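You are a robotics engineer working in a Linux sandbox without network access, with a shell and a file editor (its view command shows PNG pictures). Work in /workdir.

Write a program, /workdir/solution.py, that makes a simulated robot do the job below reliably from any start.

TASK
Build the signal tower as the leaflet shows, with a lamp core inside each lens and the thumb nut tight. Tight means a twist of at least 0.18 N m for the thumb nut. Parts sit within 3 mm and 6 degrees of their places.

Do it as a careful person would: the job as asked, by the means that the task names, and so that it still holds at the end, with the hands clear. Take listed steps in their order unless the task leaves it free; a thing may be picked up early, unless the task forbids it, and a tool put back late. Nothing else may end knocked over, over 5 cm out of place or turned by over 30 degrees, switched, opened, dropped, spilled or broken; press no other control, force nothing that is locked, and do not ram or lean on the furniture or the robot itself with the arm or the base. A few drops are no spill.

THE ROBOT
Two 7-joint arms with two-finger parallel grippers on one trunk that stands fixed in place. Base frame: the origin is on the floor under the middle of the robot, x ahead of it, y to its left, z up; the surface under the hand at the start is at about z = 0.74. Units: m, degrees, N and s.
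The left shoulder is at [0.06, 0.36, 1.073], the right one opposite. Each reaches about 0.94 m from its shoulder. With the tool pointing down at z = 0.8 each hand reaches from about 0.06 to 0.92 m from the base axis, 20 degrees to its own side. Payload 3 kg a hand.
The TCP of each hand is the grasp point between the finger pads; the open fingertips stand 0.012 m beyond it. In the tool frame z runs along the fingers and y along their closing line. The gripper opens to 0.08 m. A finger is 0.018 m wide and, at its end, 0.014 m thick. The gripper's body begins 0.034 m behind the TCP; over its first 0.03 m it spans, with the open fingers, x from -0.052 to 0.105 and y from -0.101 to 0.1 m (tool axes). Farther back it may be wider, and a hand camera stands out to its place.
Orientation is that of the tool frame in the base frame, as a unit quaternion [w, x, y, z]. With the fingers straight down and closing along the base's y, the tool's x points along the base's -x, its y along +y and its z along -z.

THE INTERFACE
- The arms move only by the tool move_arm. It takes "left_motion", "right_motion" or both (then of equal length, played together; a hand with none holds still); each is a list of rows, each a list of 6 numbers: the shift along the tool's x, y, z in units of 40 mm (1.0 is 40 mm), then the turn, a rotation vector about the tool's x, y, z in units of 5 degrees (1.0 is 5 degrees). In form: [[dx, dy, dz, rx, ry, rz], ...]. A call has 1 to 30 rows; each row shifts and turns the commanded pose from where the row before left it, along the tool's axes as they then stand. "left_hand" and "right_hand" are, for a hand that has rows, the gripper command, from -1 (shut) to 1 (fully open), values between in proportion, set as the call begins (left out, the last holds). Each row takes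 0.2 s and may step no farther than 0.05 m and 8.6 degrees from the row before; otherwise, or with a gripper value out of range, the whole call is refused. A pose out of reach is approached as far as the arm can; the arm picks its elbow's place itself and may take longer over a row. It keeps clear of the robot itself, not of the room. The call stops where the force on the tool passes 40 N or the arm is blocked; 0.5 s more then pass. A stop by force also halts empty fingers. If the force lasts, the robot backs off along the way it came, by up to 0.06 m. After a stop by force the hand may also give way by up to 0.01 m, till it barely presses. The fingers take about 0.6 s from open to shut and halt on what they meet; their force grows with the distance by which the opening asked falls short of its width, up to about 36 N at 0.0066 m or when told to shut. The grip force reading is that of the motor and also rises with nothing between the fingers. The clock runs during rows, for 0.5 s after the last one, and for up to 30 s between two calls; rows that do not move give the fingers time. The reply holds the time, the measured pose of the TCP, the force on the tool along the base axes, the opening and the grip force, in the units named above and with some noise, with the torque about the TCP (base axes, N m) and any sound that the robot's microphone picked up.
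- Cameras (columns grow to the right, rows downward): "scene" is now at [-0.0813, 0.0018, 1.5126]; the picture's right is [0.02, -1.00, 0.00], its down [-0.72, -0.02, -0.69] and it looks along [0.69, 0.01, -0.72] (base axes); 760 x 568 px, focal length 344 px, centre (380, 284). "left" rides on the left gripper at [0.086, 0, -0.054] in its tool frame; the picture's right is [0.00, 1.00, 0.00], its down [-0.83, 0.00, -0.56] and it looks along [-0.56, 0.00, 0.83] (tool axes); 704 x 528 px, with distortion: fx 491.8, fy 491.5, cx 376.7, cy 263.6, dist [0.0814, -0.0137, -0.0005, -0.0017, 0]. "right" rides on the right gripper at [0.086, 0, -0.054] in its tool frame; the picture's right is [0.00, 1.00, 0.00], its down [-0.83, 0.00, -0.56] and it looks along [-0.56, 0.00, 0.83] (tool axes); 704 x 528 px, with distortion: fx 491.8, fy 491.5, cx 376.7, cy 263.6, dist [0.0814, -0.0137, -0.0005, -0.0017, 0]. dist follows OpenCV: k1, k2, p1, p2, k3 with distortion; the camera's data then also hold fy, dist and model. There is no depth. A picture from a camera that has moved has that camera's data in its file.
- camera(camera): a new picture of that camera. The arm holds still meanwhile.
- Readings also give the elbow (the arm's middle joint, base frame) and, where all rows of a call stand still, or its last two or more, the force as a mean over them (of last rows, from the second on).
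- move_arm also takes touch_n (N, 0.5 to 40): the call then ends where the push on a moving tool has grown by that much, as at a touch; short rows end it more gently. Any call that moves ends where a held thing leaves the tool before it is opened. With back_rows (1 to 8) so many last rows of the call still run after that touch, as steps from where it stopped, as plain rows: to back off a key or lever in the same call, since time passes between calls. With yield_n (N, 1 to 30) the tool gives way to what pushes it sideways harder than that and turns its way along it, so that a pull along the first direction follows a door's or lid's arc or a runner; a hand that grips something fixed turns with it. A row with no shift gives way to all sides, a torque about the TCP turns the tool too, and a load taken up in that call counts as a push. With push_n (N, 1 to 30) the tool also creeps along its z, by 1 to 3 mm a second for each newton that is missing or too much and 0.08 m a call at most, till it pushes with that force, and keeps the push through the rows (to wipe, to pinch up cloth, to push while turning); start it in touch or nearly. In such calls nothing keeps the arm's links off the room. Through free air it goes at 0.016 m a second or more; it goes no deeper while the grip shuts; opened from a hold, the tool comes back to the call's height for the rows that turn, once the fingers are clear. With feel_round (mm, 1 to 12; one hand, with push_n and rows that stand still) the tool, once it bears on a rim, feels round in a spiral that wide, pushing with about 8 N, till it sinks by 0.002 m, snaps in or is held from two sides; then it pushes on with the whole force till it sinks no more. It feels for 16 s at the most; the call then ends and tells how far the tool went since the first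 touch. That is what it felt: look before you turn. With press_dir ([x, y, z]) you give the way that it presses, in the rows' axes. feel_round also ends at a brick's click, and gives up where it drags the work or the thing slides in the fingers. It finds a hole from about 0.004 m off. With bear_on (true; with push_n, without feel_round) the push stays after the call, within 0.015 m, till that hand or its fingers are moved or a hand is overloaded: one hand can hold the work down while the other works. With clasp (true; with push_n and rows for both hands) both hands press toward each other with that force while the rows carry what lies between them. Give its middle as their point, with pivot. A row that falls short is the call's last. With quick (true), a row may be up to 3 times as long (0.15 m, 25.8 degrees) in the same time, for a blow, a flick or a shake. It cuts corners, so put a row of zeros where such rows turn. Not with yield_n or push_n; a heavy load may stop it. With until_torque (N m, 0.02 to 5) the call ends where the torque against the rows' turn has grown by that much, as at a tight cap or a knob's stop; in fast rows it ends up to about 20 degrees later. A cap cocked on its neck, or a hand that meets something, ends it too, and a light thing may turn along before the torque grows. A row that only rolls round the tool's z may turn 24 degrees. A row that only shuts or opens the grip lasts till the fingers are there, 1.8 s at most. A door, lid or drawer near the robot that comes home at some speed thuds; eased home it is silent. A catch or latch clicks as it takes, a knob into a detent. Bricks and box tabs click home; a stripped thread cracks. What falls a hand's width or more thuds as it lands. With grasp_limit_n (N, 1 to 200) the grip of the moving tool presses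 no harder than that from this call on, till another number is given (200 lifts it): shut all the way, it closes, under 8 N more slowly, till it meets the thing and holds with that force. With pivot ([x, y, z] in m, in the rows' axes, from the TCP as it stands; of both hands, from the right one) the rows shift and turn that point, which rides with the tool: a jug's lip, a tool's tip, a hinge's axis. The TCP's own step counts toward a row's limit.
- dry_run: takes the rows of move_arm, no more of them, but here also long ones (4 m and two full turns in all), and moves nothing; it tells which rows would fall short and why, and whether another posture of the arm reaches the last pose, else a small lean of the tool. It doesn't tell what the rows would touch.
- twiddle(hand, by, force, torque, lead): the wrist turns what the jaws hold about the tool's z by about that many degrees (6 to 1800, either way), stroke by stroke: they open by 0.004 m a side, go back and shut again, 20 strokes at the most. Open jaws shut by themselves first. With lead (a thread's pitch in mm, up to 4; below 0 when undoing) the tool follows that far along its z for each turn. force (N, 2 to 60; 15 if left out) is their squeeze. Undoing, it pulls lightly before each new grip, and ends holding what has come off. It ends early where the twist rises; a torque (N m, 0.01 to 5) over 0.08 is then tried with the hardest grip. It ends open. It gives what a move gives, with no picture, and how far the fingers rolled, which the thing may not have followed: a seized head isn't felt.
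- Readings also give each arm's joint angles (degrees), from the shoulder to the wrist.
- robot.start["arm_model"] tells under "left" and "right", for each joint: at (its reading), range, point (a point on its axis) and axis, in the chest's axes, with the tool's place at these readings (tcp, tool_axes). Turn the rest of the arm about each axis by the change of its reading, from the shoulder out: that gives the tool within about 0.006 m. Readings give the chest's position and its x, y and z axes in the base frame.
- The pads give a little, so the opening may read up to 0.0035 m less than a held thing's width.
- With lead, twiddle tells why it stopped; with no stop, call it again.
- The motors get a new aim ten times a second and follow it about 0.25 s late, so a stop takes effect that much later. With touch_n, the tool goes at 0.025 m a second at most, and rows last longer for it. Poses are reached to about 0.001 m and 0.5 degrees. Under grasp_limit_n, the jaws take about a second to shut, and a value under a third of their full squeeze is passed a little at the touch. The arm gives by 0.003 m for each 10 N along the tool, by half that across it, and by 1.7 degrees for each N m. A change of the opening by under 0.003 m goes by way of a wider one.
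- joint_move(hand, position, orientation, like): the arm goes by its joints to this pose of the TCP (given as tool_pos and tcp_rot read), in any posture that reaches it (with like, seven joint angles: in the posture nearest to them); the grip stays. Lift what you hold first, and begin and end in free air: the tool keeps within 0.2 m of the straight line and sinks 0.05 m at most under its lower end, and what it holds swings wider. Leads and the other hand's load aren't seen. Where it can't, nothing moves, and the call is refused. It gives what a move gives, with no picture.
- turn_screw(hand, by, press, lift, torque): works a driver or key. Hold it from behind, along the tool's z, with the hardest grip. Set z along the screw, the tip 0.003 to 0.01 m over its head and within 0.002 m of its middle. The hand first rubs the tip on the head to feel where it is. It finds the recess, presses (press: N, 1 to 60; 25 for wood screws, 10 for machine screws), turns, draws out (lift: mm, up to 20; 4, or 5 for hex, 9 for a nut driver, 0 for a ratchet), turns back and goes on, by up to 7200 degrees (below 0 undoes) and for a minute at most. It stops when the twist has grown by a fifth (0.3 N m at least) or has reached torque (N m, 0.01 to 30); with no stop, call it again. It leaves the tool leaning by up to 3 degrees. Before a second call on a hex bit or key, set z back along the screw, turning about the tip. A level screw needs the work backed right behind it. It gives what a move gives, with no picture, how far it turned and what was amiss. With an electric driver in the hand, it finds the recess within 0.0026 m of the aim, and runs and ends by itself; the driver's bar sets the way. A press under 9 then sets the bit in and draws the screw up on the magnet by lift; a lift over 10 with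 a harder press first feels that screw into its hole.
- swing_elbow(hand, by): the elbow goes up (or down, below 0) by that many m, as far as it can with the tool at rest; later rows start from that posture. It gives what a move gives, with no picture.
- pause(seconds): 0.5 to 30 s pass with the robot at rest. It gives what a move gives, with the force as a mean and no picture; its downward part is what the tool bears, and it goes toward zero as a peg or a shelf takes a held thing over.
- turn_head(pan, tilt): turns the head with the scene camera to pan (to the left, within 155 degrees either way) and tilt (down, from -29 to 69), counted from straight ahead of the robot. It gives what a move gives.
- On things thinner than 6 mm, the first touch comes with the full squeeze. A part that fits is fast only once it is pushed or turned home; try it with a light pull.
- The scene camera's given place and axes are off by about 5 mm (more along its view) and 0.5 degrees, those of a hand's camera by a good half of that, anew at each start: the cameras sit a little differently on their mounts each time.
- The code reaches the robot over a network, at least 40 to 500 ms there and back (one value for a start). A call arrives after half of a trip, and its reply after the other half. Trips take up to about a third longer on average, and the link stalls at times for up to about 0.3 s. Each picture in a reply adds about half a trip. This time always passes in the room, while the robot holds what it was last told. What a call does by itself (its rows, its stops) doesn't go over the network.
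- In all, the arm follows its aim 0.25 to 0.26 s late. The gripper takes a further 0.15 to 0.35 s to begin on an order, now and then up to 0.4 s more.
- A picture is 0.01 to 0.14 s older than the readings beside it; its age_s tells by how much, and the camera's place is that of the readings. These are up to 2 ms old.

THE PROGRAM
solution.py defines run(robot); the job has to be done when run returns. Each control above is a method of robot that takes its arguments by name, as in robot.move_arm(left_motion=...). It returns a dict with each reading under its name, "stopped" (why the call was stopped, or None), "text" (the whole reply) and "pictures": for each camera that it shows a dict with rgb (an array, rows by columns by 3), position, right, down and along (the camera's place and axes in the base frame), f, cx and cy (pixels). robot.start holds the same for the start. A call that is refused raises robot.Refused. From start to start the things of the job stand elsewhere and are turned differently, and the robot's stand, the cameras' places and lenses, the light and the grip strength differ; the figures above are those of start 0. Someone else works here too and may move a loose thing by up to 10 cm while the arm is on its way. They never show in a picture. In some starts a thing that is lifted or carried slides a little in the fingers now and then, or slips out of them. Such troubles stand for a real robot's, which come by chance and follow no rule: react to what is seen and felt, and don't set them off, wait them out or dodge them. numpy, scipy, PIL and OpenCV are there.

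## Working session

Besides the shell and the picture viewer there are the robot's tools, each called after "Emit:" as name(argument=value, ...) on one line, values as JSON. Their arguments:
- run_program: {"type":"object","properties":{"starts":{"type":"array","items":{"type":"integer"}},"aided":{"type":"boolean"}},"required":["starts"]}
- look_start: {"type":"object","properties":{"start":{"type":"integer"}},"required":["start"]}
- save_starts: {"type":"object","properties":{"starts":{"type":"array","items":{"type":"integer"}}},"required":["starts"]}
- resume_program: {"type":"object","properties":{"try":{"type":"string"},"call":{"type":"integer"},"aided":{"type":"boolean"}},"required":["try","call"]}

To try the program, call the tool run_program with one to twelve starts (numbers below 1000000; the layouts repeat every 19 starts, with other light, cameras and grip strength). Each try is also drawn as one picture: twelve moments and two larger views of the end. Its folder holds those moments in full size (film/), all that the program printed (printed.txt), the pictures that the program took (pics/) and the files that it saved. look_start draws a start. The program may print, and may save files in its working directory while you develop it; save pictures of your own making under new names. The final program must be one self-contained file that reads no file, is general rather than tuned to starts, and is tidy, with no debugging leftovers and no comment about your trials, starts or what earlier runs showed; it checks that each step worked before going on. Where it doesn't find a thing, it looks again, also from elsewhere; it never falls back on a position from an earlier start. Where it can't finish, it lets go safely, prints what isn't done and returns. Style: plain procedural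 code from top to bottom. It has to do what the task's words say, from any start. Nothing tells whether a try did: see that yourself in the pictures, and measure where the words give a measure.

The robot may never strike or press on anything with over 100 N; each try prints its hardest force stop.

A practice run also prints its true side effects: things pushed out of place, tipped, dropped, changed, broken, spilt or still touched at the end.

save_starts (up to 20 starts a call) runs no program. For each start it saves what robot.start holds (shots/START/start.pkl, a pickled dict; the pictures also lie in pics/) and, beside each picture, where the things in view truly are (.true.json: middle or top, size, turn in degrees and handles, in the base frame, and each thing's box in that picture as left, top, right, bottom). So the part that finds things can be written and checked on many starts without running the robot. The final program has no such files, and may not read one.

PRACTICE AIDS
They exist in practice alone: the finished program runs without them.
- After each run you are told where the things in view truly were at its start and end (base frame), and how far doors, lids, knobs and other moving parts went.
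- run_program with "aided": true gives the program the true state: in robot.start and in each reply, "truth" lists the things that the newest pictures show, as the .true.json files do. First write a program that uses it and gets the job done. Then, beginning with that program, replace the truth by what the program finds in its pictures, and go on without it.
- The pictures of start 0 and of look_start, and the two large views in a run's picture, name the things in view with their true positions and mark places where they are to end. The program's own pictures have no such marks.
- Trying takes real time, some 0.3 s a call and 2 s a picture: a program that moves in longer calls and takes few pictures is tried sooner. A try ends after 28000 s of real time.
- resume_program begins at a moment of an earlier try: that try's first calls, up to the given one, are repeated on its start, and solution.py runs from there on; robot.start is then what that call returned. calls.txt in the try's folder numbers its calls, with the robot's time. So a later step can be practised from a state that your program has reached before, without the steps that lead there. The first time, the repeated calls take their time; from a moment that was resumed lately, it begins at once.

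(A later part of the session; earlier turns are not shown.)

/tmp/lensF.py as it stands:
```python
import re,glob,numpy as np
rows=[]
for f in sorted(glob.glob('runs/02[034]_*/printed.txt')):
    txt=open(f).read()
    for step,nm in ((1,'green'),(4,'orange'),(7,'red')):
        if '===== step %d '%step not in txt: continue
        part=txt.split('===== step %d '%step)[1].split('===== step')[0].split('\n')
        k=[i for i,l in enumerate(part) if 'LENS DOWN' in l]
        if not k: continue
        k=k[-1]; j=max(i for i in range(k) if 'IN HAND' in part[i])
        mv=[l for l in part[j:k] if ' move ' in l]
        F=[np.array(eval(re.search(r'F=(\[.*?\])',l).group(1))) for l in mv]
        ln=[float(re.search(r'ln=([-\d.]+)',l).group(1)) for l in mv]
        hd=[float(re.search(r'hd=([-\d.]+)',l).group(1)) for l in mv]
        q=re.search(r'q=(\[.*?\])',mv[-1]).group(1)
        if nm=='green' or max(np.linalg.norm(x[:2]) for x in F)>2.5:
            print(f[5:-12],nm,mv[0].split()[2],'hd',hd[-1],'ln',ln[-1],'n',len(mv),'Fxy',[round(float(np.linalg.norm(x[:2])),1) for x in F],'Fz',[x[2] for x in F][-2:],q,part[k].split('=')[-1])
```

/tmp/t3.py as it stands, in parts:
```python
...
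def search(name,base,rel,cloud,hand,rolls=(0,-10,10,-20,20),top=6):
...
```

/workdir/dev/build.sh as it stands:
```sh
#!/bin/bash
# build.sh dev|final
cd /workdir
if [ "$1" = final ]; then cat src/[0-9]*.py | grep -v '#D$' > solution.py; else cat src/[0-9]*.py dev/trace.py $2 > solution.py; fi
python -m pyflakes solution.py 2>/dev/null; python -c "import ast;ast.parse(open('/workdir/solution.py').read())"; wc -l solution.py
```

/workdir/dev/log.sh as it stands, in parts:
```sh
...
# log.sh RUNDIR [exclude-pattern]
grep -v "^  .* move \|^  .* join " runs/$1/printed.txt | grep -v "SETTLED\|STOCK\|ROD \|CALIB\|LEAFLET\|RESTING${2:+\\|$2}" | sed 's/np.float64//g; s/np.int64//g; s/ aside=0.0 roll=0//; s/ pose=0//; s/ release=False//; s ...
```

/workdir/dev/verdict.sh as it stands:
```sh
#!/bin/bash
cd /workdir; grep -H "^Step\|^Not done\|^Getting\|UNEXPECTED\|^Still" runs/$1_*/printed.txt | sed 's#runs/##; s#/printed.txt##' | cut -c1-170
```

```bash
cd /workdir; dev/build.sh dev
```

```text
1794 solution.py
```

Emit:
run_program(starts=[2001,2008,2013,2014,2015,2016,2017,2018,2019,2020,2027,2039])

```text
start 2001: the program ran to its end; ended at 880 s after 351 calls; force stops 0; side effects: none; picture: runs/026_start2001/film.png
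truly, at the start (base frame, m): lamp core middle [0.684, 0.333, 0.752], turned -169.0 degrees; green lens middle [0.669, -0.126, 0.755], turned -142.0 degrees; divider disc middle [0.555, 0.015, 0.747], turned -80.0 degrees; lamp core middle [0.846, 0.385, 0.752], turned 87.0 degrees; orange lens middle [0.687, 0.448, 0.755], turned -112.0 degrees; divider disc middle [0.508, 0.107, 0.747], turned 169.0 degrees; lamp core middle [0.623, 0.042, 0.752], turned 98.0 degrees; red lens middle [0.658, 0.267, 0.755], turned 103.0 degrees; buzzer middle [0.507, -0.068, 0.752], turned 29.0 degrees; top cover middle [0.565, 0.274, 0.747], turned 85.0 degrees; thumb nut middle [0.761, -0.117, 0.748], turned -22.0 degrees
truly, at the end (base frame, m): green lens middle [0.648, 0.125, 0.79], turned -2.0 degrees; divider disc middle [0.648, 0.125, 0.846], turned -75.0 degrees; orange lens middle [0.648, 0.126, 0.828], turned 56.0 degrees; divider disc middle [0.648, 0.125, 0.809], turned 180.0 degrees; red lens middle [0.648, 0.125, 0.865], turned 95.0 degrees; buzzer middle [0.649, 0.125, 0.89], turned 38.0 degrees; top cover middle [0.649, 0.126, 0.909], turned 24.0 degrees; thumb nut middle [0.648, 0.125, 0.924], turned 108.0 degrees; grey t-shirt middle [0.515, -0.492, 0.75]; black lead middle [0.571, 0.544, 0.743]; white lead middle [0.571, 0.652, 0.743]; black plug middle [0.683, 0.517, 0.747], turned -90.0 degrees; black plug middle [0.683, 0.571, 0.747], turned -90.0 degrees; white plug middle [0.682, 0.625, 0.747], turned -90.0 degrees; white plug middle [0.682, 0.679, 0.747], turned -90.0 degrees
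02 q=[30, 48, 16, 64, -12, 69, -29] {'grasp_limit_n': 20.0, 'right_hand': 0.07}  
   875.1 move r n=2 p=[648.6, 125.5, 979.5] hd=-107 ln=-0.1 gap=42.8 F=[-0.2, -0.7, 0.7] T=-0.01 q=[30, 47, 16, 63, -12, 72, -29]   
   880.0 move r n=20 p=[448.7, -396.8, 1081.2] hd=-180 ln=-0.1 gap=42.8 F=[-0.9, -0.6, 0.2] T=-0.01 q=[-1, -28, -4, 146, -2, 63, -4]   
The signal tower is built and its nut is tight.

start 2008: the program ran to its end; ended at 719 s after 302 calls; force stops 0; side effects: none; picture: runs/026_start2008/film.png
truly, at the start (base frame, m): lamp core middle [0.584, 0.092, 0.752], turned 110.0 degrees; green lens middle [0.512, 0.123, 0.755], turned 82.0 degrees; divider disc middle [0.561, -0.001, 0.747], turned -144.0 degrees; lamp core middle [0.675, 0.277, 0.752], turned 115.0 degrees; orange lens middle [0.517, 0.402, 0.755], turned -74.0 degrees; divider disc middle [0.738, 0.161, 0.747], turned 118.0 degrees; lamp core middle [0.515, 0.198, 0.752], turned 60.0 degrees; red lens middle [0.517, 0.271, 0.755], turned -129.0 degrees; buzzer middle [0.69, -0.024, 0.752], turned -64.0 degrees; top cover middle [0.62, 0.2, 0.747], turned 118.0 degrees; thumb nut middle [0.697, -0.145, 0.748], turned 14.0 degrees; black plug middle [0.683, 0.517, 0.747], turned -90.0 degrees; black lead middle [0.571, 0.544, 0.743]; black plug middle [0.683, 0.571, 0.747], turned -90.0 degrees
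truly, at the end (base frame, m): green lens middle [0.648, 0.126, 0.79], turned -158.0 degrees; divider disc middle [0.649, 0.126, 0.846], turned -154.0 degrees; orange lens middle [0.648, 0.125, 0.828], turned -46.0 degrees; divider disc middle [0.648, 0.125, 0.809], turned 49.0 degrees; red lens middle [0.649, 0.126, 0.865], turned -135.0 degrees; buzzer middle [0.649, 0.125, 0.89], turned -91.0 degrees; top cover middle [0.648, 0.125, 0.909], turned 81.0 degrees; thumb nut middle [0.648, 0.125, 0.924], turned -111.0 degrees; grey t-shirt middle [0.515, -0.492, 0.75]; black lead middle [0.571, 0.544, 0.743]; white lead middle [0.571, 0.652, 0.743]; black plug middle [0.683, 0.517, 0.747], turned -90.0 degrees; black plug middle [0.683, 0.571, 0.747], turned -90.0 degrees; white plug middle [0.683, 0.625, 0.747], turned -90.0 degrees; white plug middle [0.683, 0.679, 0.747], turned -90.0 degrees
=-0.01 q=[30, 47, 16, 65, -13, 69, -29] {'grasp_limit_n': 20.0, 'right_hand': 0.09}  
   712.9 move r n=2 p=[647.7, 123.1, 978.7] hd=-106 ln=0.1 gap=43.6 F=[-0.8, 0.6, 0.6] T=0.0 q=[30, 46, 16, 64, -12, 71, -30]   
   718.4 move r n=23 p=[455.3, -399.0, 1081.1] hd=-180 ln=-0.0 gap=43.6 F=[-0.4, 0.1, -0.3] T=-0.01 q=[-1, -27, -4, 144, -2, 63, -4]   
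The signal tower is built and its nut is tight.

start 2013: the program ran to its end; ended at 749 s after 318 calls; force stops 0; side effects: none; picture: runs/026_start2013/film.png
truly, at the start (base frame, m): lamp core middle [0.744, 0.466, 0.752], turned -2.0 degrees; green lens middle [0.716, 0.04, 0.755], turned 133.0 degrees; divider disc middle [0.535, -0.065, 0.747], turned -82.0 degrees; lamp core middle [0.681, 0.321, 0.752], turned -170.0 degrees; orange lens middle [0.676, 0.225, 0.755], turned -167.0 degrees; divider disc middle [0.801, 0.329, 0.747], turned 124.0 degrees; lamp core middle [0.503, 0.115, 0.752], turned 153.0 degrees; red lens middle [0.512, 0.053, 0.755], turned -180.0 degrees; buzzer middle [0.654, -0.077, 0.752], turned 134.0 degrees; top cover middle [0.571, 0.245, 0.747], turned 98.0 degrees; thumb nut middle [0.729, -0.173, 0.748], turned 148.0 degrees; leaflet middle [0.849, 0.022, 0.883], turned -89.0 degrees
truly, at the end (base frame, m): green lens middle [0.648, 0.125, 0.79], turned -118.0 degrees; divider disc middle [0.648, 0.126, 0.846], turned -56.0 degrees; orange lens middle [0.648, 0.126, 0.828], turned 134.0 degrees; divider disc middle [0.648, 0.126, 0.809], turned 103.0 degrees; red lens middle [0.648, 0.126, 0.865], turned 24.0 degrees; buzzer middle [0.648, 0.125, 0.89], turned 138.0 degrees; top cover middle [0.647, 0.125, 0.909], turned 60.0 degrees; thumb nut middle [0.648, 0.125, 0.924], turned 90.0 degrees; grey t-shirt middle [0.515, -0.492, 0.75]; black lead middle [0.571, 0.544, 0.743]; white lead middle [0.571, 0.652, 0.743]; black plug middle [0.683, 0.517, 0.747], turned -90.0 degrees; black plug middle [0.683, 0.571, 0.747], turned -90.0 degrees; white plug middle [0.682, 0.625, 0.747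], turned -90.0 degrees; white plug middle [0.682, 0.679, 0.747], turned -90.0 degrees
 T=-0.03 q=[30, 47, 16, 65, -13, 69, -29] {'grasp_limit_n': 20.0, 'right_hand': 0.068}  
   744.0 move r n=2 p=[647.9, 125.4, 979.1] hd=-106 ln=-0.1 gap=42.7 F=[0.4, 0.5, 0.3] T=0.0 q=[30, 47, 16, 64, -13, 71, -29]   
   748.9 move r n=20 p=[452.1, -397.9, 1080.6] hd=-180 ln=-0.0 gap=42.7 F=[0.7, 0.5, 0.2] T=0.01 q=[-1, -28, -4, 145, -2, 63, -4]   
The signal tower is built and its nut is tight.

start 2014: the program ran to its end; ended at 614 s after 246 calls; force stops 0; side effects: none; picture: runs/026_start2014/film.png
truly, at the start (base frame, m): lamp core middle [0.744, -0.081, 0.752], turned -97.0 degrees; green lens middle [0.742, -0.179, 0.755], turned -166.0 degrees; divider disc middle [0.516, -0.022, 0.747], turned 69.0 degrees; lamp core middle [0.683, 0.151, 0.752], turned -84.0 degrees; orange lens middle [0.6, 0.247, 0.755], turned 71.0 degrees; divider disc middle [0.608, 0.356, 0.747], turned 28.0 degrees; lamp core middle [0.7, -0.115, 0.752], turned 169.0 degrees; red lens middle [0.563, 0.131, 0.755], turned -158.0 degrees; buzzer middle [0.567, -0.239, 0.752], turned -88.0 degrees; top cover middle [0.742, 0.351, 0.747], turned -153.0 degrees; thumb nut middle [0.749, 0.004, 0.748], turned 0.0 degrees; black lead middle [0.571, 0.494, 0.743]; black plug middle [0.683, 0.467, 0.747], turned -90.0 degrees; grey t-shirt middle [0.515, -0.542, 0.75]; leaflet middle [0.869, 0.075, 0.883], turned -90.0 degrees; black plug middle [0.683, 0.521, 0.747], turned -90.0 degrees
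truly, at the end (base frame, m): green lens middle [0.648, 0.075, 0.79], turned -107.0 degrees; divider disc middle [0.648, 0.076, 0.809], turned 97.0 degrees; orange lens middle [0.648, 0.076, 0.828], turned 179.0 degrees; divider disc middle [0.647, 0.076, 0.847], turned -35.0 degrees; red lens middle [0.648, 0.076, 0.865], turned -31.0 degrees; buzzer middle [0.648, 0.075, 0.89], turned -72.0 degrees; top cover middle [0.648, 0.075, 0.909], turned -148.0 degrees; thumb nut middle [0.648, 0.075, 0.924], turned -15.0 degrees; grey t-shirt middle [0.515, -0.542, 0.75]; black lead middle [0.571, 0.494, 0.743]; white lead middle [0.571, 0.602, 0.743]; black plug middle [0.683, 0.521, 0.747], turned -90.0 degrees; black plug middle [0.683, 0.467, 0.747], turned -90.0 degrees; white plug middle [0.682, 0.575, 0.747], turned -90.0 degrees; white plug middle [0.682, 0.629, 0.747], turned -90.0 degrees; red plug middle [0.682, 0.685, 0.747], turned -90.0 degrees
-0.02 q=[24, 41, 18, 77, -13, 64, -30] {'grasp_limit_n': 20.0, 'right_hand': 0.085}  
   610.2 move r n=2 p=[648.8, 75.8, 979.9] hd=-107 ln=0.1 gap=43.4 F=[-0.3, -0.4, -0.2] T=-0.01 q=[24, 40, 18, 76, -12, 67, -30]   
   614.3 move r n=17 p=[448.9, -422.6, 1079.1] hd=-180 ln=-0.2 gap=43.4 F=[0.0, 0.2, -0.5] T=0.0 q=[-6, -28, -4, 145, -1, 62, -8]   
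The signal tower is built and its nut is tight.

start 2015: the program ran to its end; ended at 667 s after 317 calls; force stops 0; side effects: none; picture: runs/026_start2015/film.png
truly, at the start (base frame, m): lamp core middle [0.707, 0.389, 0.752], turned -54.0 degrees; green lens middle [0.832, -0.103, 0.755], turned -32.0 degrees; divider disc middle [0.625, 0.009, 0.747], turned 104.0 degrees; lamp core middle [0.807, 0.384, 0.752], turned -34.0 degrees; orange lens middle [0.616, 0.09, 0.755], turned -23.0 degrees; divider disc middle [0.638, 0.311, 0.747], turned 70.0 degrees; lamp core middle [0.718, 0.048, 0.752], turned -137.0 degrees; red lens middle [0.826, 0.021, 0.755], turned 104.0 degrees; buzzer middle [0.711, -0.05, 0.752], turned 51.0 degrees; top cover middle [0.813, 0.215, 0.747], turned 21.0 degrees; thumb nut middle [0.828, 0.279, 0.748], turned -66.0 degrees
truly, at the end (base frame, m): green lens middle [0.748, 0.125, 0.79], turned -112.0 degrees; divider disc middle [0.748, 0.125, 0.809], turned 124.0 degrees; orange lens middle [0.748, 0.125, 0.828], turned -23.0 degrees; divider disc middle [0.748, 0.125, 0.847], turned 37.0 degrees; red lens middle [0.748, 0.125, 0.865], turned 18.0 degrees; buzzer middle [0.748, 0.126, 0.89], turned 63.0 degrees; top cover middle [0.748, 0.126, 0.909], turned -67.0 degrees; thumb nut middle [0.748, 0.125, 0.924], turned 138.0 degrees; grey t-shirt middle [0.615, -0.492, 0.75]; black lead middle [0.671, 0.544, 0.743]; white lead middle [0.671, 0.652, 0.743]
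6] T=0.01 q=[7, 39, 16, 79, -11, 63, -67] {'grasp_limit_n': 20.0, 'left_hand': 0.073}  
   662.4 move l n=2 p=[748.3, 125.4, 979.5] hd=89 ln=-0.3 gap=42.9 F=[-0.3, 0.0, -1.2] T=-0.02 q=[7, 38, 16, 78, -11, 65, -67]   
   666.5 move l n=17 p=[450.9, 523.7, 1081.8] hd=180 ln=-0.1 gap=42.9 F=[0.6, 0.1, 0.6] T=0.01 q=[-17, -22, -5, 140, -2, 62, -21]   
The signal tower is built and its nut is tight.

start 2016: the program ran to its end; ended at 742 s after 337 calls; force stops 0; side effects: none; picture: runs/026_start2016/film.png
truly, at the start (base frame, m): lamp core middle [0.523, 0.021, 0.752], turned 130.0 degrees; green lens middle [0.735, -0.26, 0.755], turned -19.0 degrees; divider disc middle [0.543, -0.256, 0.747], turned -81.0 degrees; lamp core middle [0.57, -0.19, 0.752], turned -31.0 degrees; orange lens middle [0.601, 0.274, 0.755], turned 5.0 degrees; divider disc middle [0.725, 0.194, 0.747], turned 40.0 degrees; lamp core middle [0.738, 0.028, 0.752], turned 44.0 degrees; red lens middle [0.724, -0.175, 0.755], turned 25.0 degrees; buzzer middle [0.664, 0.09, 0.752], turned 164.0 degrees; top cover middle [0.577, -0.091, 0.747], turned -74.0 degrees; thumb nut middle [0.588, -0.35, 0.748], turned -95.0 degrees; black plug middle [0.683, 0.367, 0.747], turned -90.0 degrees; black lead middle [0.571, 0.394, 0.743]; black plug middle [0.683, 0.421, 0.747], turned -90.0 degrees; leaflet middle [0.869, -0.025, 0.883], turned -90.0 degrees; white plug middle [0.683, 0.475, 0.747], turned -90.0 degrees
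truly, at the end (base frame, m): green lens middle [0.648, -0.025, 0.79], turned -158.0 degrees; divider disc middle [0.649, -0.025, 0.846], turned -44.0 degrees; orange lens middle [0.648, -0.026, 0.828], turned -151.0 degrees; divider disc middle [0.648, -0.025, 0.809], turned 10.0 degrees; red lens middle [0.648, -0.025, 0.865], turned -91.0 degrees; buzzer middle [0.648, -0.024, 0.89], turned 146.0 degrees; top cover middle [0.648, -0.026, 0.909], turned -61.0 degrees; thumb nut middle [0.648, -0.025, 0.924], turned 114.0 degrees; black lead middle [0.571, 0.394, 0.743]; white lead middle [0.571, 0.502, 0.743]; grey t-shirt middle [0.515, -0.642, 0.75]; black plug middle [0.683, 0.421, 0.747], turned -90.0 degrees; white plug middle [0.683, 0.475, 0.747], turned -90.0 degrees; black plug middle [0.683, 0.367, 0.747], turned -90.0 degrees; white plug middle [0.683, 0.529, 0.747], turned -90.0 degrees; red plug middle [0.683, 0.585, 0.747], turned -90.0 degrees
=0.01 q=[17, 29, 15, 95, -9, 57, -29] {'grasp_limit_n': 20.0, 'right_hand': 0.087}  
   737.7 move r n=2 p=[649.8, -24.9, 982.8] hd=-116 ln=0.0 gap=43.5 F=[0.3, -0.7, 0.2] T=0.0 q=[17, 28, 15, 94, -8, 59, -30]   
   741.8 move r n=17 p=[446.1, -470.8, 1079.3] hd=-180 ln=-0.0 gap=43.5 F=[-0.3, -0.1, -0.7] T=-0.03 q=[-9, -26, -6, 144, -3, 62, -14]   
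The signal tower is built and its nut is tight.

start 2017: the program ran to its end; ended at 757 s after 300 calls; force stops 0; side effects: none; picture: runs/026_start2017/film.png
truly, at the start (base frame, m): lamp core middle [0.595, 0.18, 0.752], turned -57.0 degrees; green lens middle [0.598, 0.024, 0.755], turned 51.0 degrees; divider disc middle [0.578, -0.168, 0.747], turned -134.0 degrees; lamp core middle [0.869, 0.352, 0.752], turned 123.0 degrees; orange lens middle [0.729, 0.316, 0.755], turned -94.0 degrees; divider disc middle [0.662, 0.399, 0.747], turned 19.0 degrees; lamp core middle [0.735, 0.25, 0.752], turned 166.0 degrees; red lens middle [0.772, 0.167, 0.755], turned 111.0 degrees; buzzer middle [0.693, -0.112, 0.752], turned 142.0 degrees; top cover middle [0.663, 0.225, 0.747], turned 40.0 degrees; thumb nut middle [0.587, -0.069, 0.748], turned -69.0 degrees; black lead middle [0.621, 0.494, 0.743]; black plug middle [0.733, 0.467, 0.747], turned -90.0 degrees; black plug middle [0.733, 0.521, 0.747], turned -90.0 degrees; white lead middle [0.621, 0.602, 0.743]; leaflet middle [0.919, 0.075, 0.883], turned -90.0 degrees
truly, at the end (base frame, m): green lens middle [0.698, 0.075, 0.79], turned 51.0 degrees; divider disc middle [0.698, 0.075, 0.809], turned -33.0 degrees; orange lens middle [0.698, 0.075, 0.828], turned -115.0 degrees; divider disc middle [0.698, 0.076, 0.847], turned -4.0 degrees; red lens middle [0.698, 0.076, 0.865], turned 66.0 degrees; buzzer middle [0.698, 0.076, 0.89], turned 146.0 degrees; top cover middle [0.699, 0.075, 0.909], turned 23.0 degrees; thumb nut middle [0.698, 0.075, 0.924], turned -171.0 degrees; grey t-shirt middle [0.565, -0.542, 0.75]; black lead middle [0.621, 0.494, 0.743]; white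 lead middle [0.621, 0.602, 0.743]; black plug middle [0.733, 0.521, 0.747], turned -90.0 degrees; black plug middle [0.733, 0.467, 0.747], turned -90.0 degrees; white plug middle [0.732, 0.575, 0.747], turned -90.0 degrees
0.1] T=0.04 q=[9, 34, 18, 88, -12, 60, -62] {'grasp_limit_n': 20.0, 'left_hand': 0.077}  
   751.8 move l n=2 p=[697.9, 74.7, 979.0] hd=87 ln=0.1 gap=43.1 F=[-0.4, 1.3, 0.0] T=0.01 q=[9, 33, 18, 87, -11, 62, -62]   
   756.3 move l n=17 p=[449.6, 498.3, 1078.6] hd=-180 ln=-0.3 gap=43.1 F=[0.5, 0.9, -0.3] T=0.05 q=[-15, -24, -4, 142, -2, 61, -18]   
The signal tower is built and its nut is tight.

start 2018: the program ran to its end; ended at 1170 s after 491 calls; force stops 0; side effects: none; picture: runs/026_start2018/film.png
truly, at the start (base frame, m): lamp core middle [0.601, 0.238, 0.752], turned 154.0 degrees; green lens middle [0.756, 0.009, 0.755], turned -102.0 degrees; divider disc middle [0.582, -0.184, 0.747], turned -156.0 degrees; lamp core middle [0.719, 0.371, 0.752], turned -150.0 degrees; orange lens middle [0.695, 0.277, 0.755], turned 144.0 degrees; divider disc middle [0.721, 0.437, 0.747], turned 84.0 degrees; lamp core middle [0.784, 0.076, 0.752], turned 132.0 degrees; red lens middle [0.614, 0.145, 0.755], turned 36.0 degrees; buzzer middle [0.622, -0.048, 0.752], turned 5.0 degrees; top cover middle [0.59, 0.43, 0.747], turned 112.0 degrees; thumb nut middle [0.551, 0.06, 0.748], turned 164.0 degrees
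truly, at the end (base frame, m): green lens middle [0.698, 0.125, 0.79], turned -82.0 degrees; divider disc middle [0.698, 0.126, 0.846], turned -57.0 degrees; orange lens middle [0.698, 0.127, 0.828], turned 127.0 degrees; divider disc middle [0.698, 0.126, 0.809], turned 63.0 degrees; red lens middle [0.698, 0.126, 0.865], turned 22.0 degrees; buzzer middle [0.698, 0.126, 0.89], turned -14.0 degrees; top cover middle [0.699, 0.126, 0.909], turned 33.0 degrees; thumb nut middle [0.698, 0.125, 0.924], turned 44.0 degrees; grey t-shirt middle [0.565, -0.492, 0.75]; black lead middle [0.621, 0.544, 0.743]; white lead middle [0.621, 0.652, 0.743]; black plug middle [0.733, 0.517, 0.747], turned -90.0 degrees; black plug middle [0.733, 0.571, 0.747], turned -90.0 degrees; white plug middle [0.732, 0.625, 0.747], turned -90.0 degrees
9] T=-0.03 q=[4, 30, 19, 94, -11, 58, -67] {'grasp_limit_n': 20.0, 'left_hand': 0.077}  
  1165.7 move l n=2 p=[697.0, 125.0, 978.3] hd=86 ln=0.2 gap=43.1 F=[-0.3, 0.4, 0.2] T=0.02 q=[4, 29, 19, 93, -11, 59, -67]   
  1170.2 move l n=17 p=[449.0, 522.2, 1079.9] hd=-180 ln=-0.3 gap=43.1 F=[0.0, 1.2, 0.4] T=-0.03 q=[-19, -22, -3, 141, -1, 61, -21]   
The signal tower is built and its nut is tight.

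start 2019: the program ran to its end; ended at 1067 s after 370 calls; force stops 0; side effects: none; picture: runs/026_start2019/film.png
truly, at the start (base frame, m): lamp core middle [0.611, -0.039, 0.752], turned -33.0 degrees; green lens middle [0.69, -0.055, 0.755], turned -58.0 degrees; divider disc middle [0.524, -0.178, 0.747], turned 27.0 degrees; lamp core middle [0.729, 0.046, 0.752], turned -65.0 degrees; orange lens middle [0.521, 0.232, 0.755], turned -13.0 degrees; divider disc middle [0.522, 0.065, 0.747], turned 61.0 degrees; lamp core middle [0.709, 0.184, 0.752], turned -116.0 degrees; red lens middle [0.612, -0.262, 0.755], turned -39.0 degrees; buzzer middle [0.638, -0.146, 0.752], turned -88.0 degrees; top cover middle [0.874, 0.285, 0.747], turned -106.0 degrees; thumb nut middle [0.68, 0.117, 0.748], turned 69.0 degrees
truly, at the end (base frame, m): green lens middle [0.648, 0.026, 0.79], turned -39.0 degrees; orange lens middle [0.649, 0.025, 0.828], turned 135.0 degrees; divider disc middle [0.649, 0.026, 0.809], turned 40.0 degrees; red lens middle [0.649, 0.025, 0.865], turned 133.0 degrees; buzzer middle [0.649, 0.025, 0.89], turned -79.0 degrees; top cover middle [0.648, 0.026, 0.909], turned 173.0 degrees; thumb nut middle [0.648, 0.025, 0.924], turned -149.0 degrees; black lead middle [0.571, 0.444, 0.743]; grey t-shirt middle [0.515, -0.592, 0.75]; white lead middle [0.571, 0.552, 0.743]; black plug middle [0.683, 0.471, 0.747], turned -90.0 degrees; white plug middle [0.683, 0.525, 0.747], turned -90.0 degrees; black plug middle [0.683, 0.417, 0.747], turned -90.0 degrees; white plug middle [0.682, 0.579, 0.747], turned -90.0 degrees; red plug middle [0.683, 0.635, 0.747], turned -90.0 degrees
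-0.01 q=[19, 34, 18, 87, -11, 60, -29] {'grasp_limit_n': 20.0, 'right_hand': 0.065}  
  1062.4 move r n=2 p=[647.9, 24.6, 981.4] hd=-111 ln=0.1 gap=42.6 F=[1.0, -0.3, -0.1] T=0.01 q=[19, 33, 18, 86, -11, 62, -30]   
  1066.9 move r n=17 p=[452.5, -447.0, 1077.6] hd=-180 ln=0.3 gap=42.6 F=[0.1, -1.2, 0.8] T=-0.02 q=[-8, -26, -4, 144, -2, 62, -11]   
The signal tower is built and its nut is tight.

start 2020: the program ran to its end; ended at 833 s after 325 calls; force stops 0; side effects: none; picture: runs/026_start2020/film.png
truly, at the start (base frame, m): lamp core middle [0.684, 0.333, 0.752], turned -169.0 degrees; green lens middle [0.669, -0.126, 0.755], turned -142.0 degrees; divider disc middle [0.555, 0.015, 0.747], turned -80.0 degrees; lamp core middle [0.846, 0.384, 0.752], turned 86.0 degrees; orange lens middle [0.688, 0.448, 0.755], turned -112.0 degrees; divider disc middle [0.508, 0.106, 0.747], turned 169.0 degrees; lamp core middle [0.623, 0.042, 0.752], turned 98.0 degrees; red lens middle [0.658, 0.267, 0.755], turned 103.0 degrees; buzzer middle [0.507, -0.068, 0.752], turned 29.0 degrees; top cover middle [0.565, 0.274, 0.747], turned 85.0 degrees; thumb nut middle [0.761, -0.117, 0.748], turned -22.0 degrees; black lead middle [0.571, 0.544, 0.743]
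truly, at the end (base frame, m): green lens middle [0.648, 0.125, 0.79], turned -151.0 degrees; divider disc middle [0.649, 0.125, 0.846], turned -74.0 degrees; orange lens middle [0.649, 0.125, 0.828], turned 58.0 degrees; divider disc middle [0.648, 0.126, 0.809], turned 179.0 degrees; red lens middle [0.649, 0.126, 0.865], turned 97.0 degrees; buzzer middle [0.649, 0.125, 0.89], turned 40.0 degrees; top cover middle [0.648, 0.125, 0.909], turned 28.0 degrees; thumb nut middle [0.648, 0.125, 0.924], turned 101.0 degrees; grey t-shirt middle [0.515, -0.492, 0.75]; black lead middle [0.571, 0.544, 0.743]; white lead middle [0.571, 0.652, 0.743]; black plug middle [0.683, 0.517, 0.747], turned -90.0 degrees; black plug middle [0.683, 0.571, 0.747], turned -90.0 degrees; white plug middle [0.683, 0.625, 0.747], turned -90.0 degrees; white plug middle [0.683, 0.679, 0.747], turned -90.0 degrees
=0.0 q=[30, 48, 15, 64, -12, 70, -30] {'grasp_limit_n': 20.0, 'right_hand': 0.075}  
   828.2 move r n=2 p=[647.9, 125.5, 979.9] hd=-106 ln=0.2 gap=43.0 F=[1.1, -0.1, -1.2] T=0.0 q=[30, 47, 16, 63, -12, 72, -30]   
   833.0 move r n=20 p=[450.9, -400.2, 1080.2] hd=-180 ln=-0.1 gap=43.0 F=[-0.3, -0.6, -0.6] T=0.01 q=[-1, -28, -5, 145, -2, 62, -4]   
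The signal tower is built and its nut is tight.

start 2027: the program ran to its end; ended at 747 s after 275 calls; force stops 0; side effects: none; picture: runs/026_start2027/film.png
truly, at the start (base frame, m): lamp core middle [0.584, 0.092, 0.752], turned 110.0 degrees; green lens middle [0.512, 0.123, 0.755], turned 82.0 degrees; divider disc middle [0.561, -0.001, 0.747], turned -144.0 degrees; lamp core middle [0.675, 0.277, 0.752], turned 115.0 degrees; orange lens middle [0.517, 0.402, 0.755], turned -74.0 degrees; divider disc middle [0.738, 0.161, 0.747], turned 118.0 degrees; lamp core middle [0.515, 0.198, 0.752], turned 60.0 degrees; red lens middle [0.516, 0.271, 0.755], turned -129.0 degrees; buzzer middle [0.69, -0.023, 0.752], turned -64.0 degrees; top cover middle [0.62, 0.2, 0.747], turned 118.0 degrees; thumb nut middle [0.697, -0.145, 0.748], turned 14.0 degrees; black lead middle [0.571, 0.544, 0.743]; black plug middle [0.683, 0.517, 0.747], turned -90.0 degrees; black plug middle [0.683, 0.571, 0.747], turned -90.0 degrees; white lead middle [0.571, 0.652, 0.743]
truly, at the end (base frame, m): green lens middle [0.648, 0.125, 0.79], turned -152.0 degrees; divider disc middle [0.648, 0.125, 0.809], turned -91.0 degrees; orange lens middle [0.648, 0.125, 0.828], turned -46.0 degrees; divider disc middle [0.648, 0.125, 0.847], turned 55.0 degrees; red lens middle [0.648, 0.126, 0.865], turned -135.0 degrees; buzzer middle [0.648, 0.126, 0.89], turned -92.0 degrees; top cover middle [0.647, 0.126, 0.909], turned 80.0 degrees; thumb nut middle [0.648, 0.125, 0.924], turned -110.0 degrees; grey t-shirt middle [0.515, -0.492, 0.75]; black lead middle [0.571, 0.544, 0.743]; white lead middle [0.571, 0.652, 0.743]; black plug middle [0.683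, 0.517, 0.747], turned -90.0 degrees; black plug middle [0.683, 0.571, 0.747], turned -90.0 degrees; white plug middle [0.682, 0.625, 0.747], turned -90.0 degrees; white plug middle [0.682, 0.679, 0.747], turned -90.0 degrees
] T=0.01 q=[4, 22, 20, 107, -9, 53, -61] {'grasp_limit_n': 20.0, 'left_hand': 0.065}  
   743.5 move l n=2 p=[647.6, 126.5, 979.1] hd=92 ln=0.1 gap=42.6 F=[-0.3, -0.6, 0.0] T=-0.02 q=[4, 21, 20, 106, -9, 55, -61]   
   747.2 move l n=15 p=[450.1, 520.8, 1077.3] hd=-180 ln=0.0 gap=42.6 F=[0.2, -0.4, -0.2] T=0.02 q=[-20, -22, -3, 141, -1, 61, -21]   
The signal tower is built and its nut is tight.

start 2039: the program ran to its end; ended at 746 s after 335 calls; force stops 0; side effects: none; picture: runs/026_start2039/film.png
truly, at the start (base frame, m): lamp core middle [0.684, 0.333, 0.752], turned -169.0 degrees; green lens middle [0.669, -0.126, 0.755], turned -142.0 degrees; divider disc middle [0.555, 0.015, 0.747], turned -80.0 degrees; lamp core middle [0.846, 0.384, 0.752], turned 86.0 degrees; orange lens middle [0.688, 0.448, 0.755], turned -112.0 degrees; divider disc middle [0.508, 0.106, 0.747], turned 169.0 degrees; lamp core middle [0.623, 0.042, 0.752], turned 98.0 degrees; red lens middle [0.658, 0.267, 0.755], turned 103.0 degrees; buzzer middle [0.507, -0.068, 0.752], turned 29.0 degrees; top cover middle [0.565, 0.274, 0.747], turned 85.0 degrees; thumb nut middle [0.761, -0.117, 0.748], turned -22.0 degrees; leaflet middle [0.869, 0.125, 0.883], turned -90.0 degrees
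truly, at the end (base frame, m): green lens middle [0.648, 0.125, 0.79], turned -152.0 degrees; divider disc middle [0.649, 0.125, 0.846], turned -72.0 degrees; orange lens middle [0.648, 0.125, 0.828], turned 55.0 degrees; divider disc middle [0.648, 0.125, 0.809], turned 178.0 degrees; red lens middle [0.648, 0.125, 0.865], turned 95.0 degrees; buzzer middle [0.647, 0.124, 0.89], turned 37.0 degrees; top cover middle [0.647, 0.126, 0.909], turned 24.0 degrees; thumb nut middle [0.648, 0.125, 0.924], turned -132.0 degrees; grey t-shirt middle [0.515, -0.492, 0.75]; black lead middle [0.571, 0.544, 0.743]; white lead middle [0.571, 0.652, 0.743]; black plug middle [0.683, 0.517, 0.747], turned -90.0 degrees; black plug middle [0.683, 0.571, 0.747], turned -90.0 degrees; white plug middle [0.683, 0.625, 0.747], turned -90.0 degrees; white plug middle [0.683, 0.679, 0.747], turned -90.0 degrees
2] T=0.02 q=[30, 47, 15, 65, -12, 69, -24] {'grasp_limit_n': 20.0, 'right_hand': 0.09}  
   741.5 move r n=2 p=[646.7, 124.8, 979.1] hd=-111 ln=0.1 gap=43.6 F=[0.5, -0.3, 1.2] T=-0.03 q=[30, 47, 15, 63, -12, 72, -25]   
   746.2 move r n=20 p=[452.2, -395.4, 1080.9] hd=180 ln=0.2 gap=43.6 F=[0.5, 0.3, 0.4] T=-0.03 q=[0, -28, -4, 145, -2, 63, -3]   
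The signal tower is built and its nut is tight.
```

```bash
cd /workdir; dev/verdict.sh 026; sed -i 's/02\[034\]_/026_/' /tmp/lensF.py; python /tmp/lensF.py | sed 's/np.float64//g'; grep -h "SEAT" runs/026_*/printed.txt | python -c "
import sys,re,numpy as np
a=np.array([[float(re.search(r'score=([-\d.]+)',l).group(1)),*eval(re.search(r'off=(\[.*?\])',l).group(1)),float(re.search(r'tilt=([-\d.]+)',l).group(1))] for l in sys.stdin]); np.set_printoptions(precision=2,suppress=True); print(len(a)); print(np.percentile(a,[0,5,50,95,100],axis=0))"; for r in runs/026_*; do echo $r $(grep WRUNG $r/printed.txt | tail -1 | cut -c1-150); done
```

```text
026_start2013:Step 11, thumb nut: the thumb nut slipped out of the fingers
026_start2016:Step 5, orange lens: the orange lens slipped out of the fingers
026_start2018:Step 9, buzzer: the buzzer slipped out of the fingers
026_start2019:Step 11, thumb nut: the thumb nut is no longer where it was
026_start2020:Step 4, lamp core: the lamp core is no longer where it was
026_start2027:Step 11, thumb nut: the thumb nut is no longer where it was
026_start2001 green r hd 110.0 ln 62.5 n 5 Fxy [0.0, 0.4, 0.2, 0.4, 1.3] Fz [(-0.6), (0.7)] [20, 63, 11, 71, 64, 61, 54] -0.946
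026_start2008 green r hd 110.0 ln 61.9 n 5 Fxy [0.4, 0.9, 0.2, 1.1, 0.9] Fz [(-0.9), (-0.4)] [21, 62, 11, 72, 64, 60, 54] -0.874
026_start2013 green r hd -40.0 ln 62.2 n 2 Fxy [0.1, 0.5] Fz [(-0.5), (0.6)] [51, 69, 3, 59, -68, 76, -55] -1.39
026_start2014 green r hd 110.0 ln 62.2 n 4 Fxy [1.1, 1.1, 0.8, 0.8] Fz [(-0.3), (0.7)] [7, 61, 24, 80, 53, 57, 54] -0.053
026_start2015 green r hd -10.0 ln 62.0 n 3 Fxy [0.4, 0.7, 0.6] Fz [(-1.1), (-0.7)] [56, 70, -26, 63, -64, 31, -64] -0.204
026_start2016 green r hd -50.0 ln 62.2 n 5 Fxy [0.2, 0.2, 0.5, 0.2, 0.6] Fz [(-0.3), (0.5)] [45, 52, -2, 88, -68, 70, -42] -1.876
026_start2017 green r hd -40.0 ln 62.2 n 5 Fxy [0.5, 1.1, 0.9, 0.8, 0.6] Fz [(-0.5), (0.1)] [47, 66, -2, 63, -69, 69, -55] -0.919
026_start2018 green l hd 60.0 ln 62.1 n 2 Fxy [0.2, 1.0] Fz [(0.0), (0.4)] [45, 54, -14, 88, -58, 65, -46] -0.957
026_start2019 green r hd 110.0 ln 62.1 n 3 Fxy [1.0, 0.1, 0.5] Fz [(-0.2), (0.3)] [20, 55, 0, 84, 70, 69, 46] -1.355
026_start2020 green r hd -40.0 ln 61.6 n 2 Fxy [0.6, 0.8] Fz [(-0.3), (0.6)] [52, 68, 0, 60, -66, 74, -55] -0.048
026_start2027 green r hd 110.0 ln 62.3 n 2 Fxy [0.5, 0.4] Fz [(-0.6), (-0.6)] [21, 62, 11, 72, 64, 61, 54] 0.182
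026_start2039 green r hd -40.0 ln 62.3 n 2 Fxy [0.9, 0.8] Fz [(0.0), (2.1)] [51, 68, 3, 59, -68, 77, -55] 0.27
135
[[ 0.14 -0.98 -1.19 -5.    0.02]
 [ 0.76 -0.67 -0.68 -0.86  0.07]
 [ 0.86  0.    0.02 -0.04  0.3 ]
 [ 0.95  0.81  0.82  0.87  1.24]
 [ 0.98  1.14  1.15  1.45  8.33]]
runs/026_start2001 866.6 WRUNG twists=[0.19, 0.2, 0.22, 0.25, 0.2, 0.14, 0.11, 0.13, 0.08, 0.09, 0.05, 0.22, 0.38]
runs/026_start2008 705.3 WRUNG twists=[0.21, 0.17, 0.12, 0.12, 0.34, 0.39]
runs/026_start2013 736.2 WRUNG twists=[0.15, 0.12, 0.13, 0.01, 0.02, 0.06, 0.13, 0.35, 0.23]
runs/026_start2014 604.2 WRUNG twists=[0.11, 0.12, 0.11, 0.07, 0.04, 0.15, 0.25, 0.27, 0.16, 0.15, 0.25, 0.26, 0.26, 0.3]
runs/026_start2015 652.9 WRUNG twists=[0.2, 0.15, 0.12, 0.14, 0.07, 0.03, 0.04, 0.18, 0.2, 0.27, 0.19, 0.15, 0.21, 0.17, 0.11]
runs/026_start2016 731.5 WRUNG twists=[0.22, 0.19, 0.18, 0.13, -0.02, 0.25, 0.32]
runs/026_start2017 742.2 WRUNG twists=[0.19, 0.23, 0.11, 0.12, 0.09, 0.05, 0.01, -0.02, 0.16, 0.32, 0.27]
runs/026_start2018 1154.0 WRUNG twists=[0.16, 0.11, 0.15, 0.11, 0.06, 0.05, -0.01, 0.01, 0.22, 0.18, 0.15, 0.11, 0.11, 0.1, 0.07]
runs/026_start2019 1050.5 WRUNG twists=[0.17, 0.15, 0.06, -0.05, 0.14, 0.2, 0.34]
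runs/026_start2020 820.2 WRUNG twists=[0.12, 0.07, 0.04, 0.12, 0.24, 0.27, 0.34]
runs/026_start2027 737.8 WRUNG twists=[0.37, 0.42]
runs/026_start2039 733.5 WRUNG twists=[0.24, 0.19, 0.15, 0.11, 0.12, 0.11, 0.09, 0.06, 0.04, -0.04, 0.15, 0.14, 0.21, 0.13, 0.22]
```

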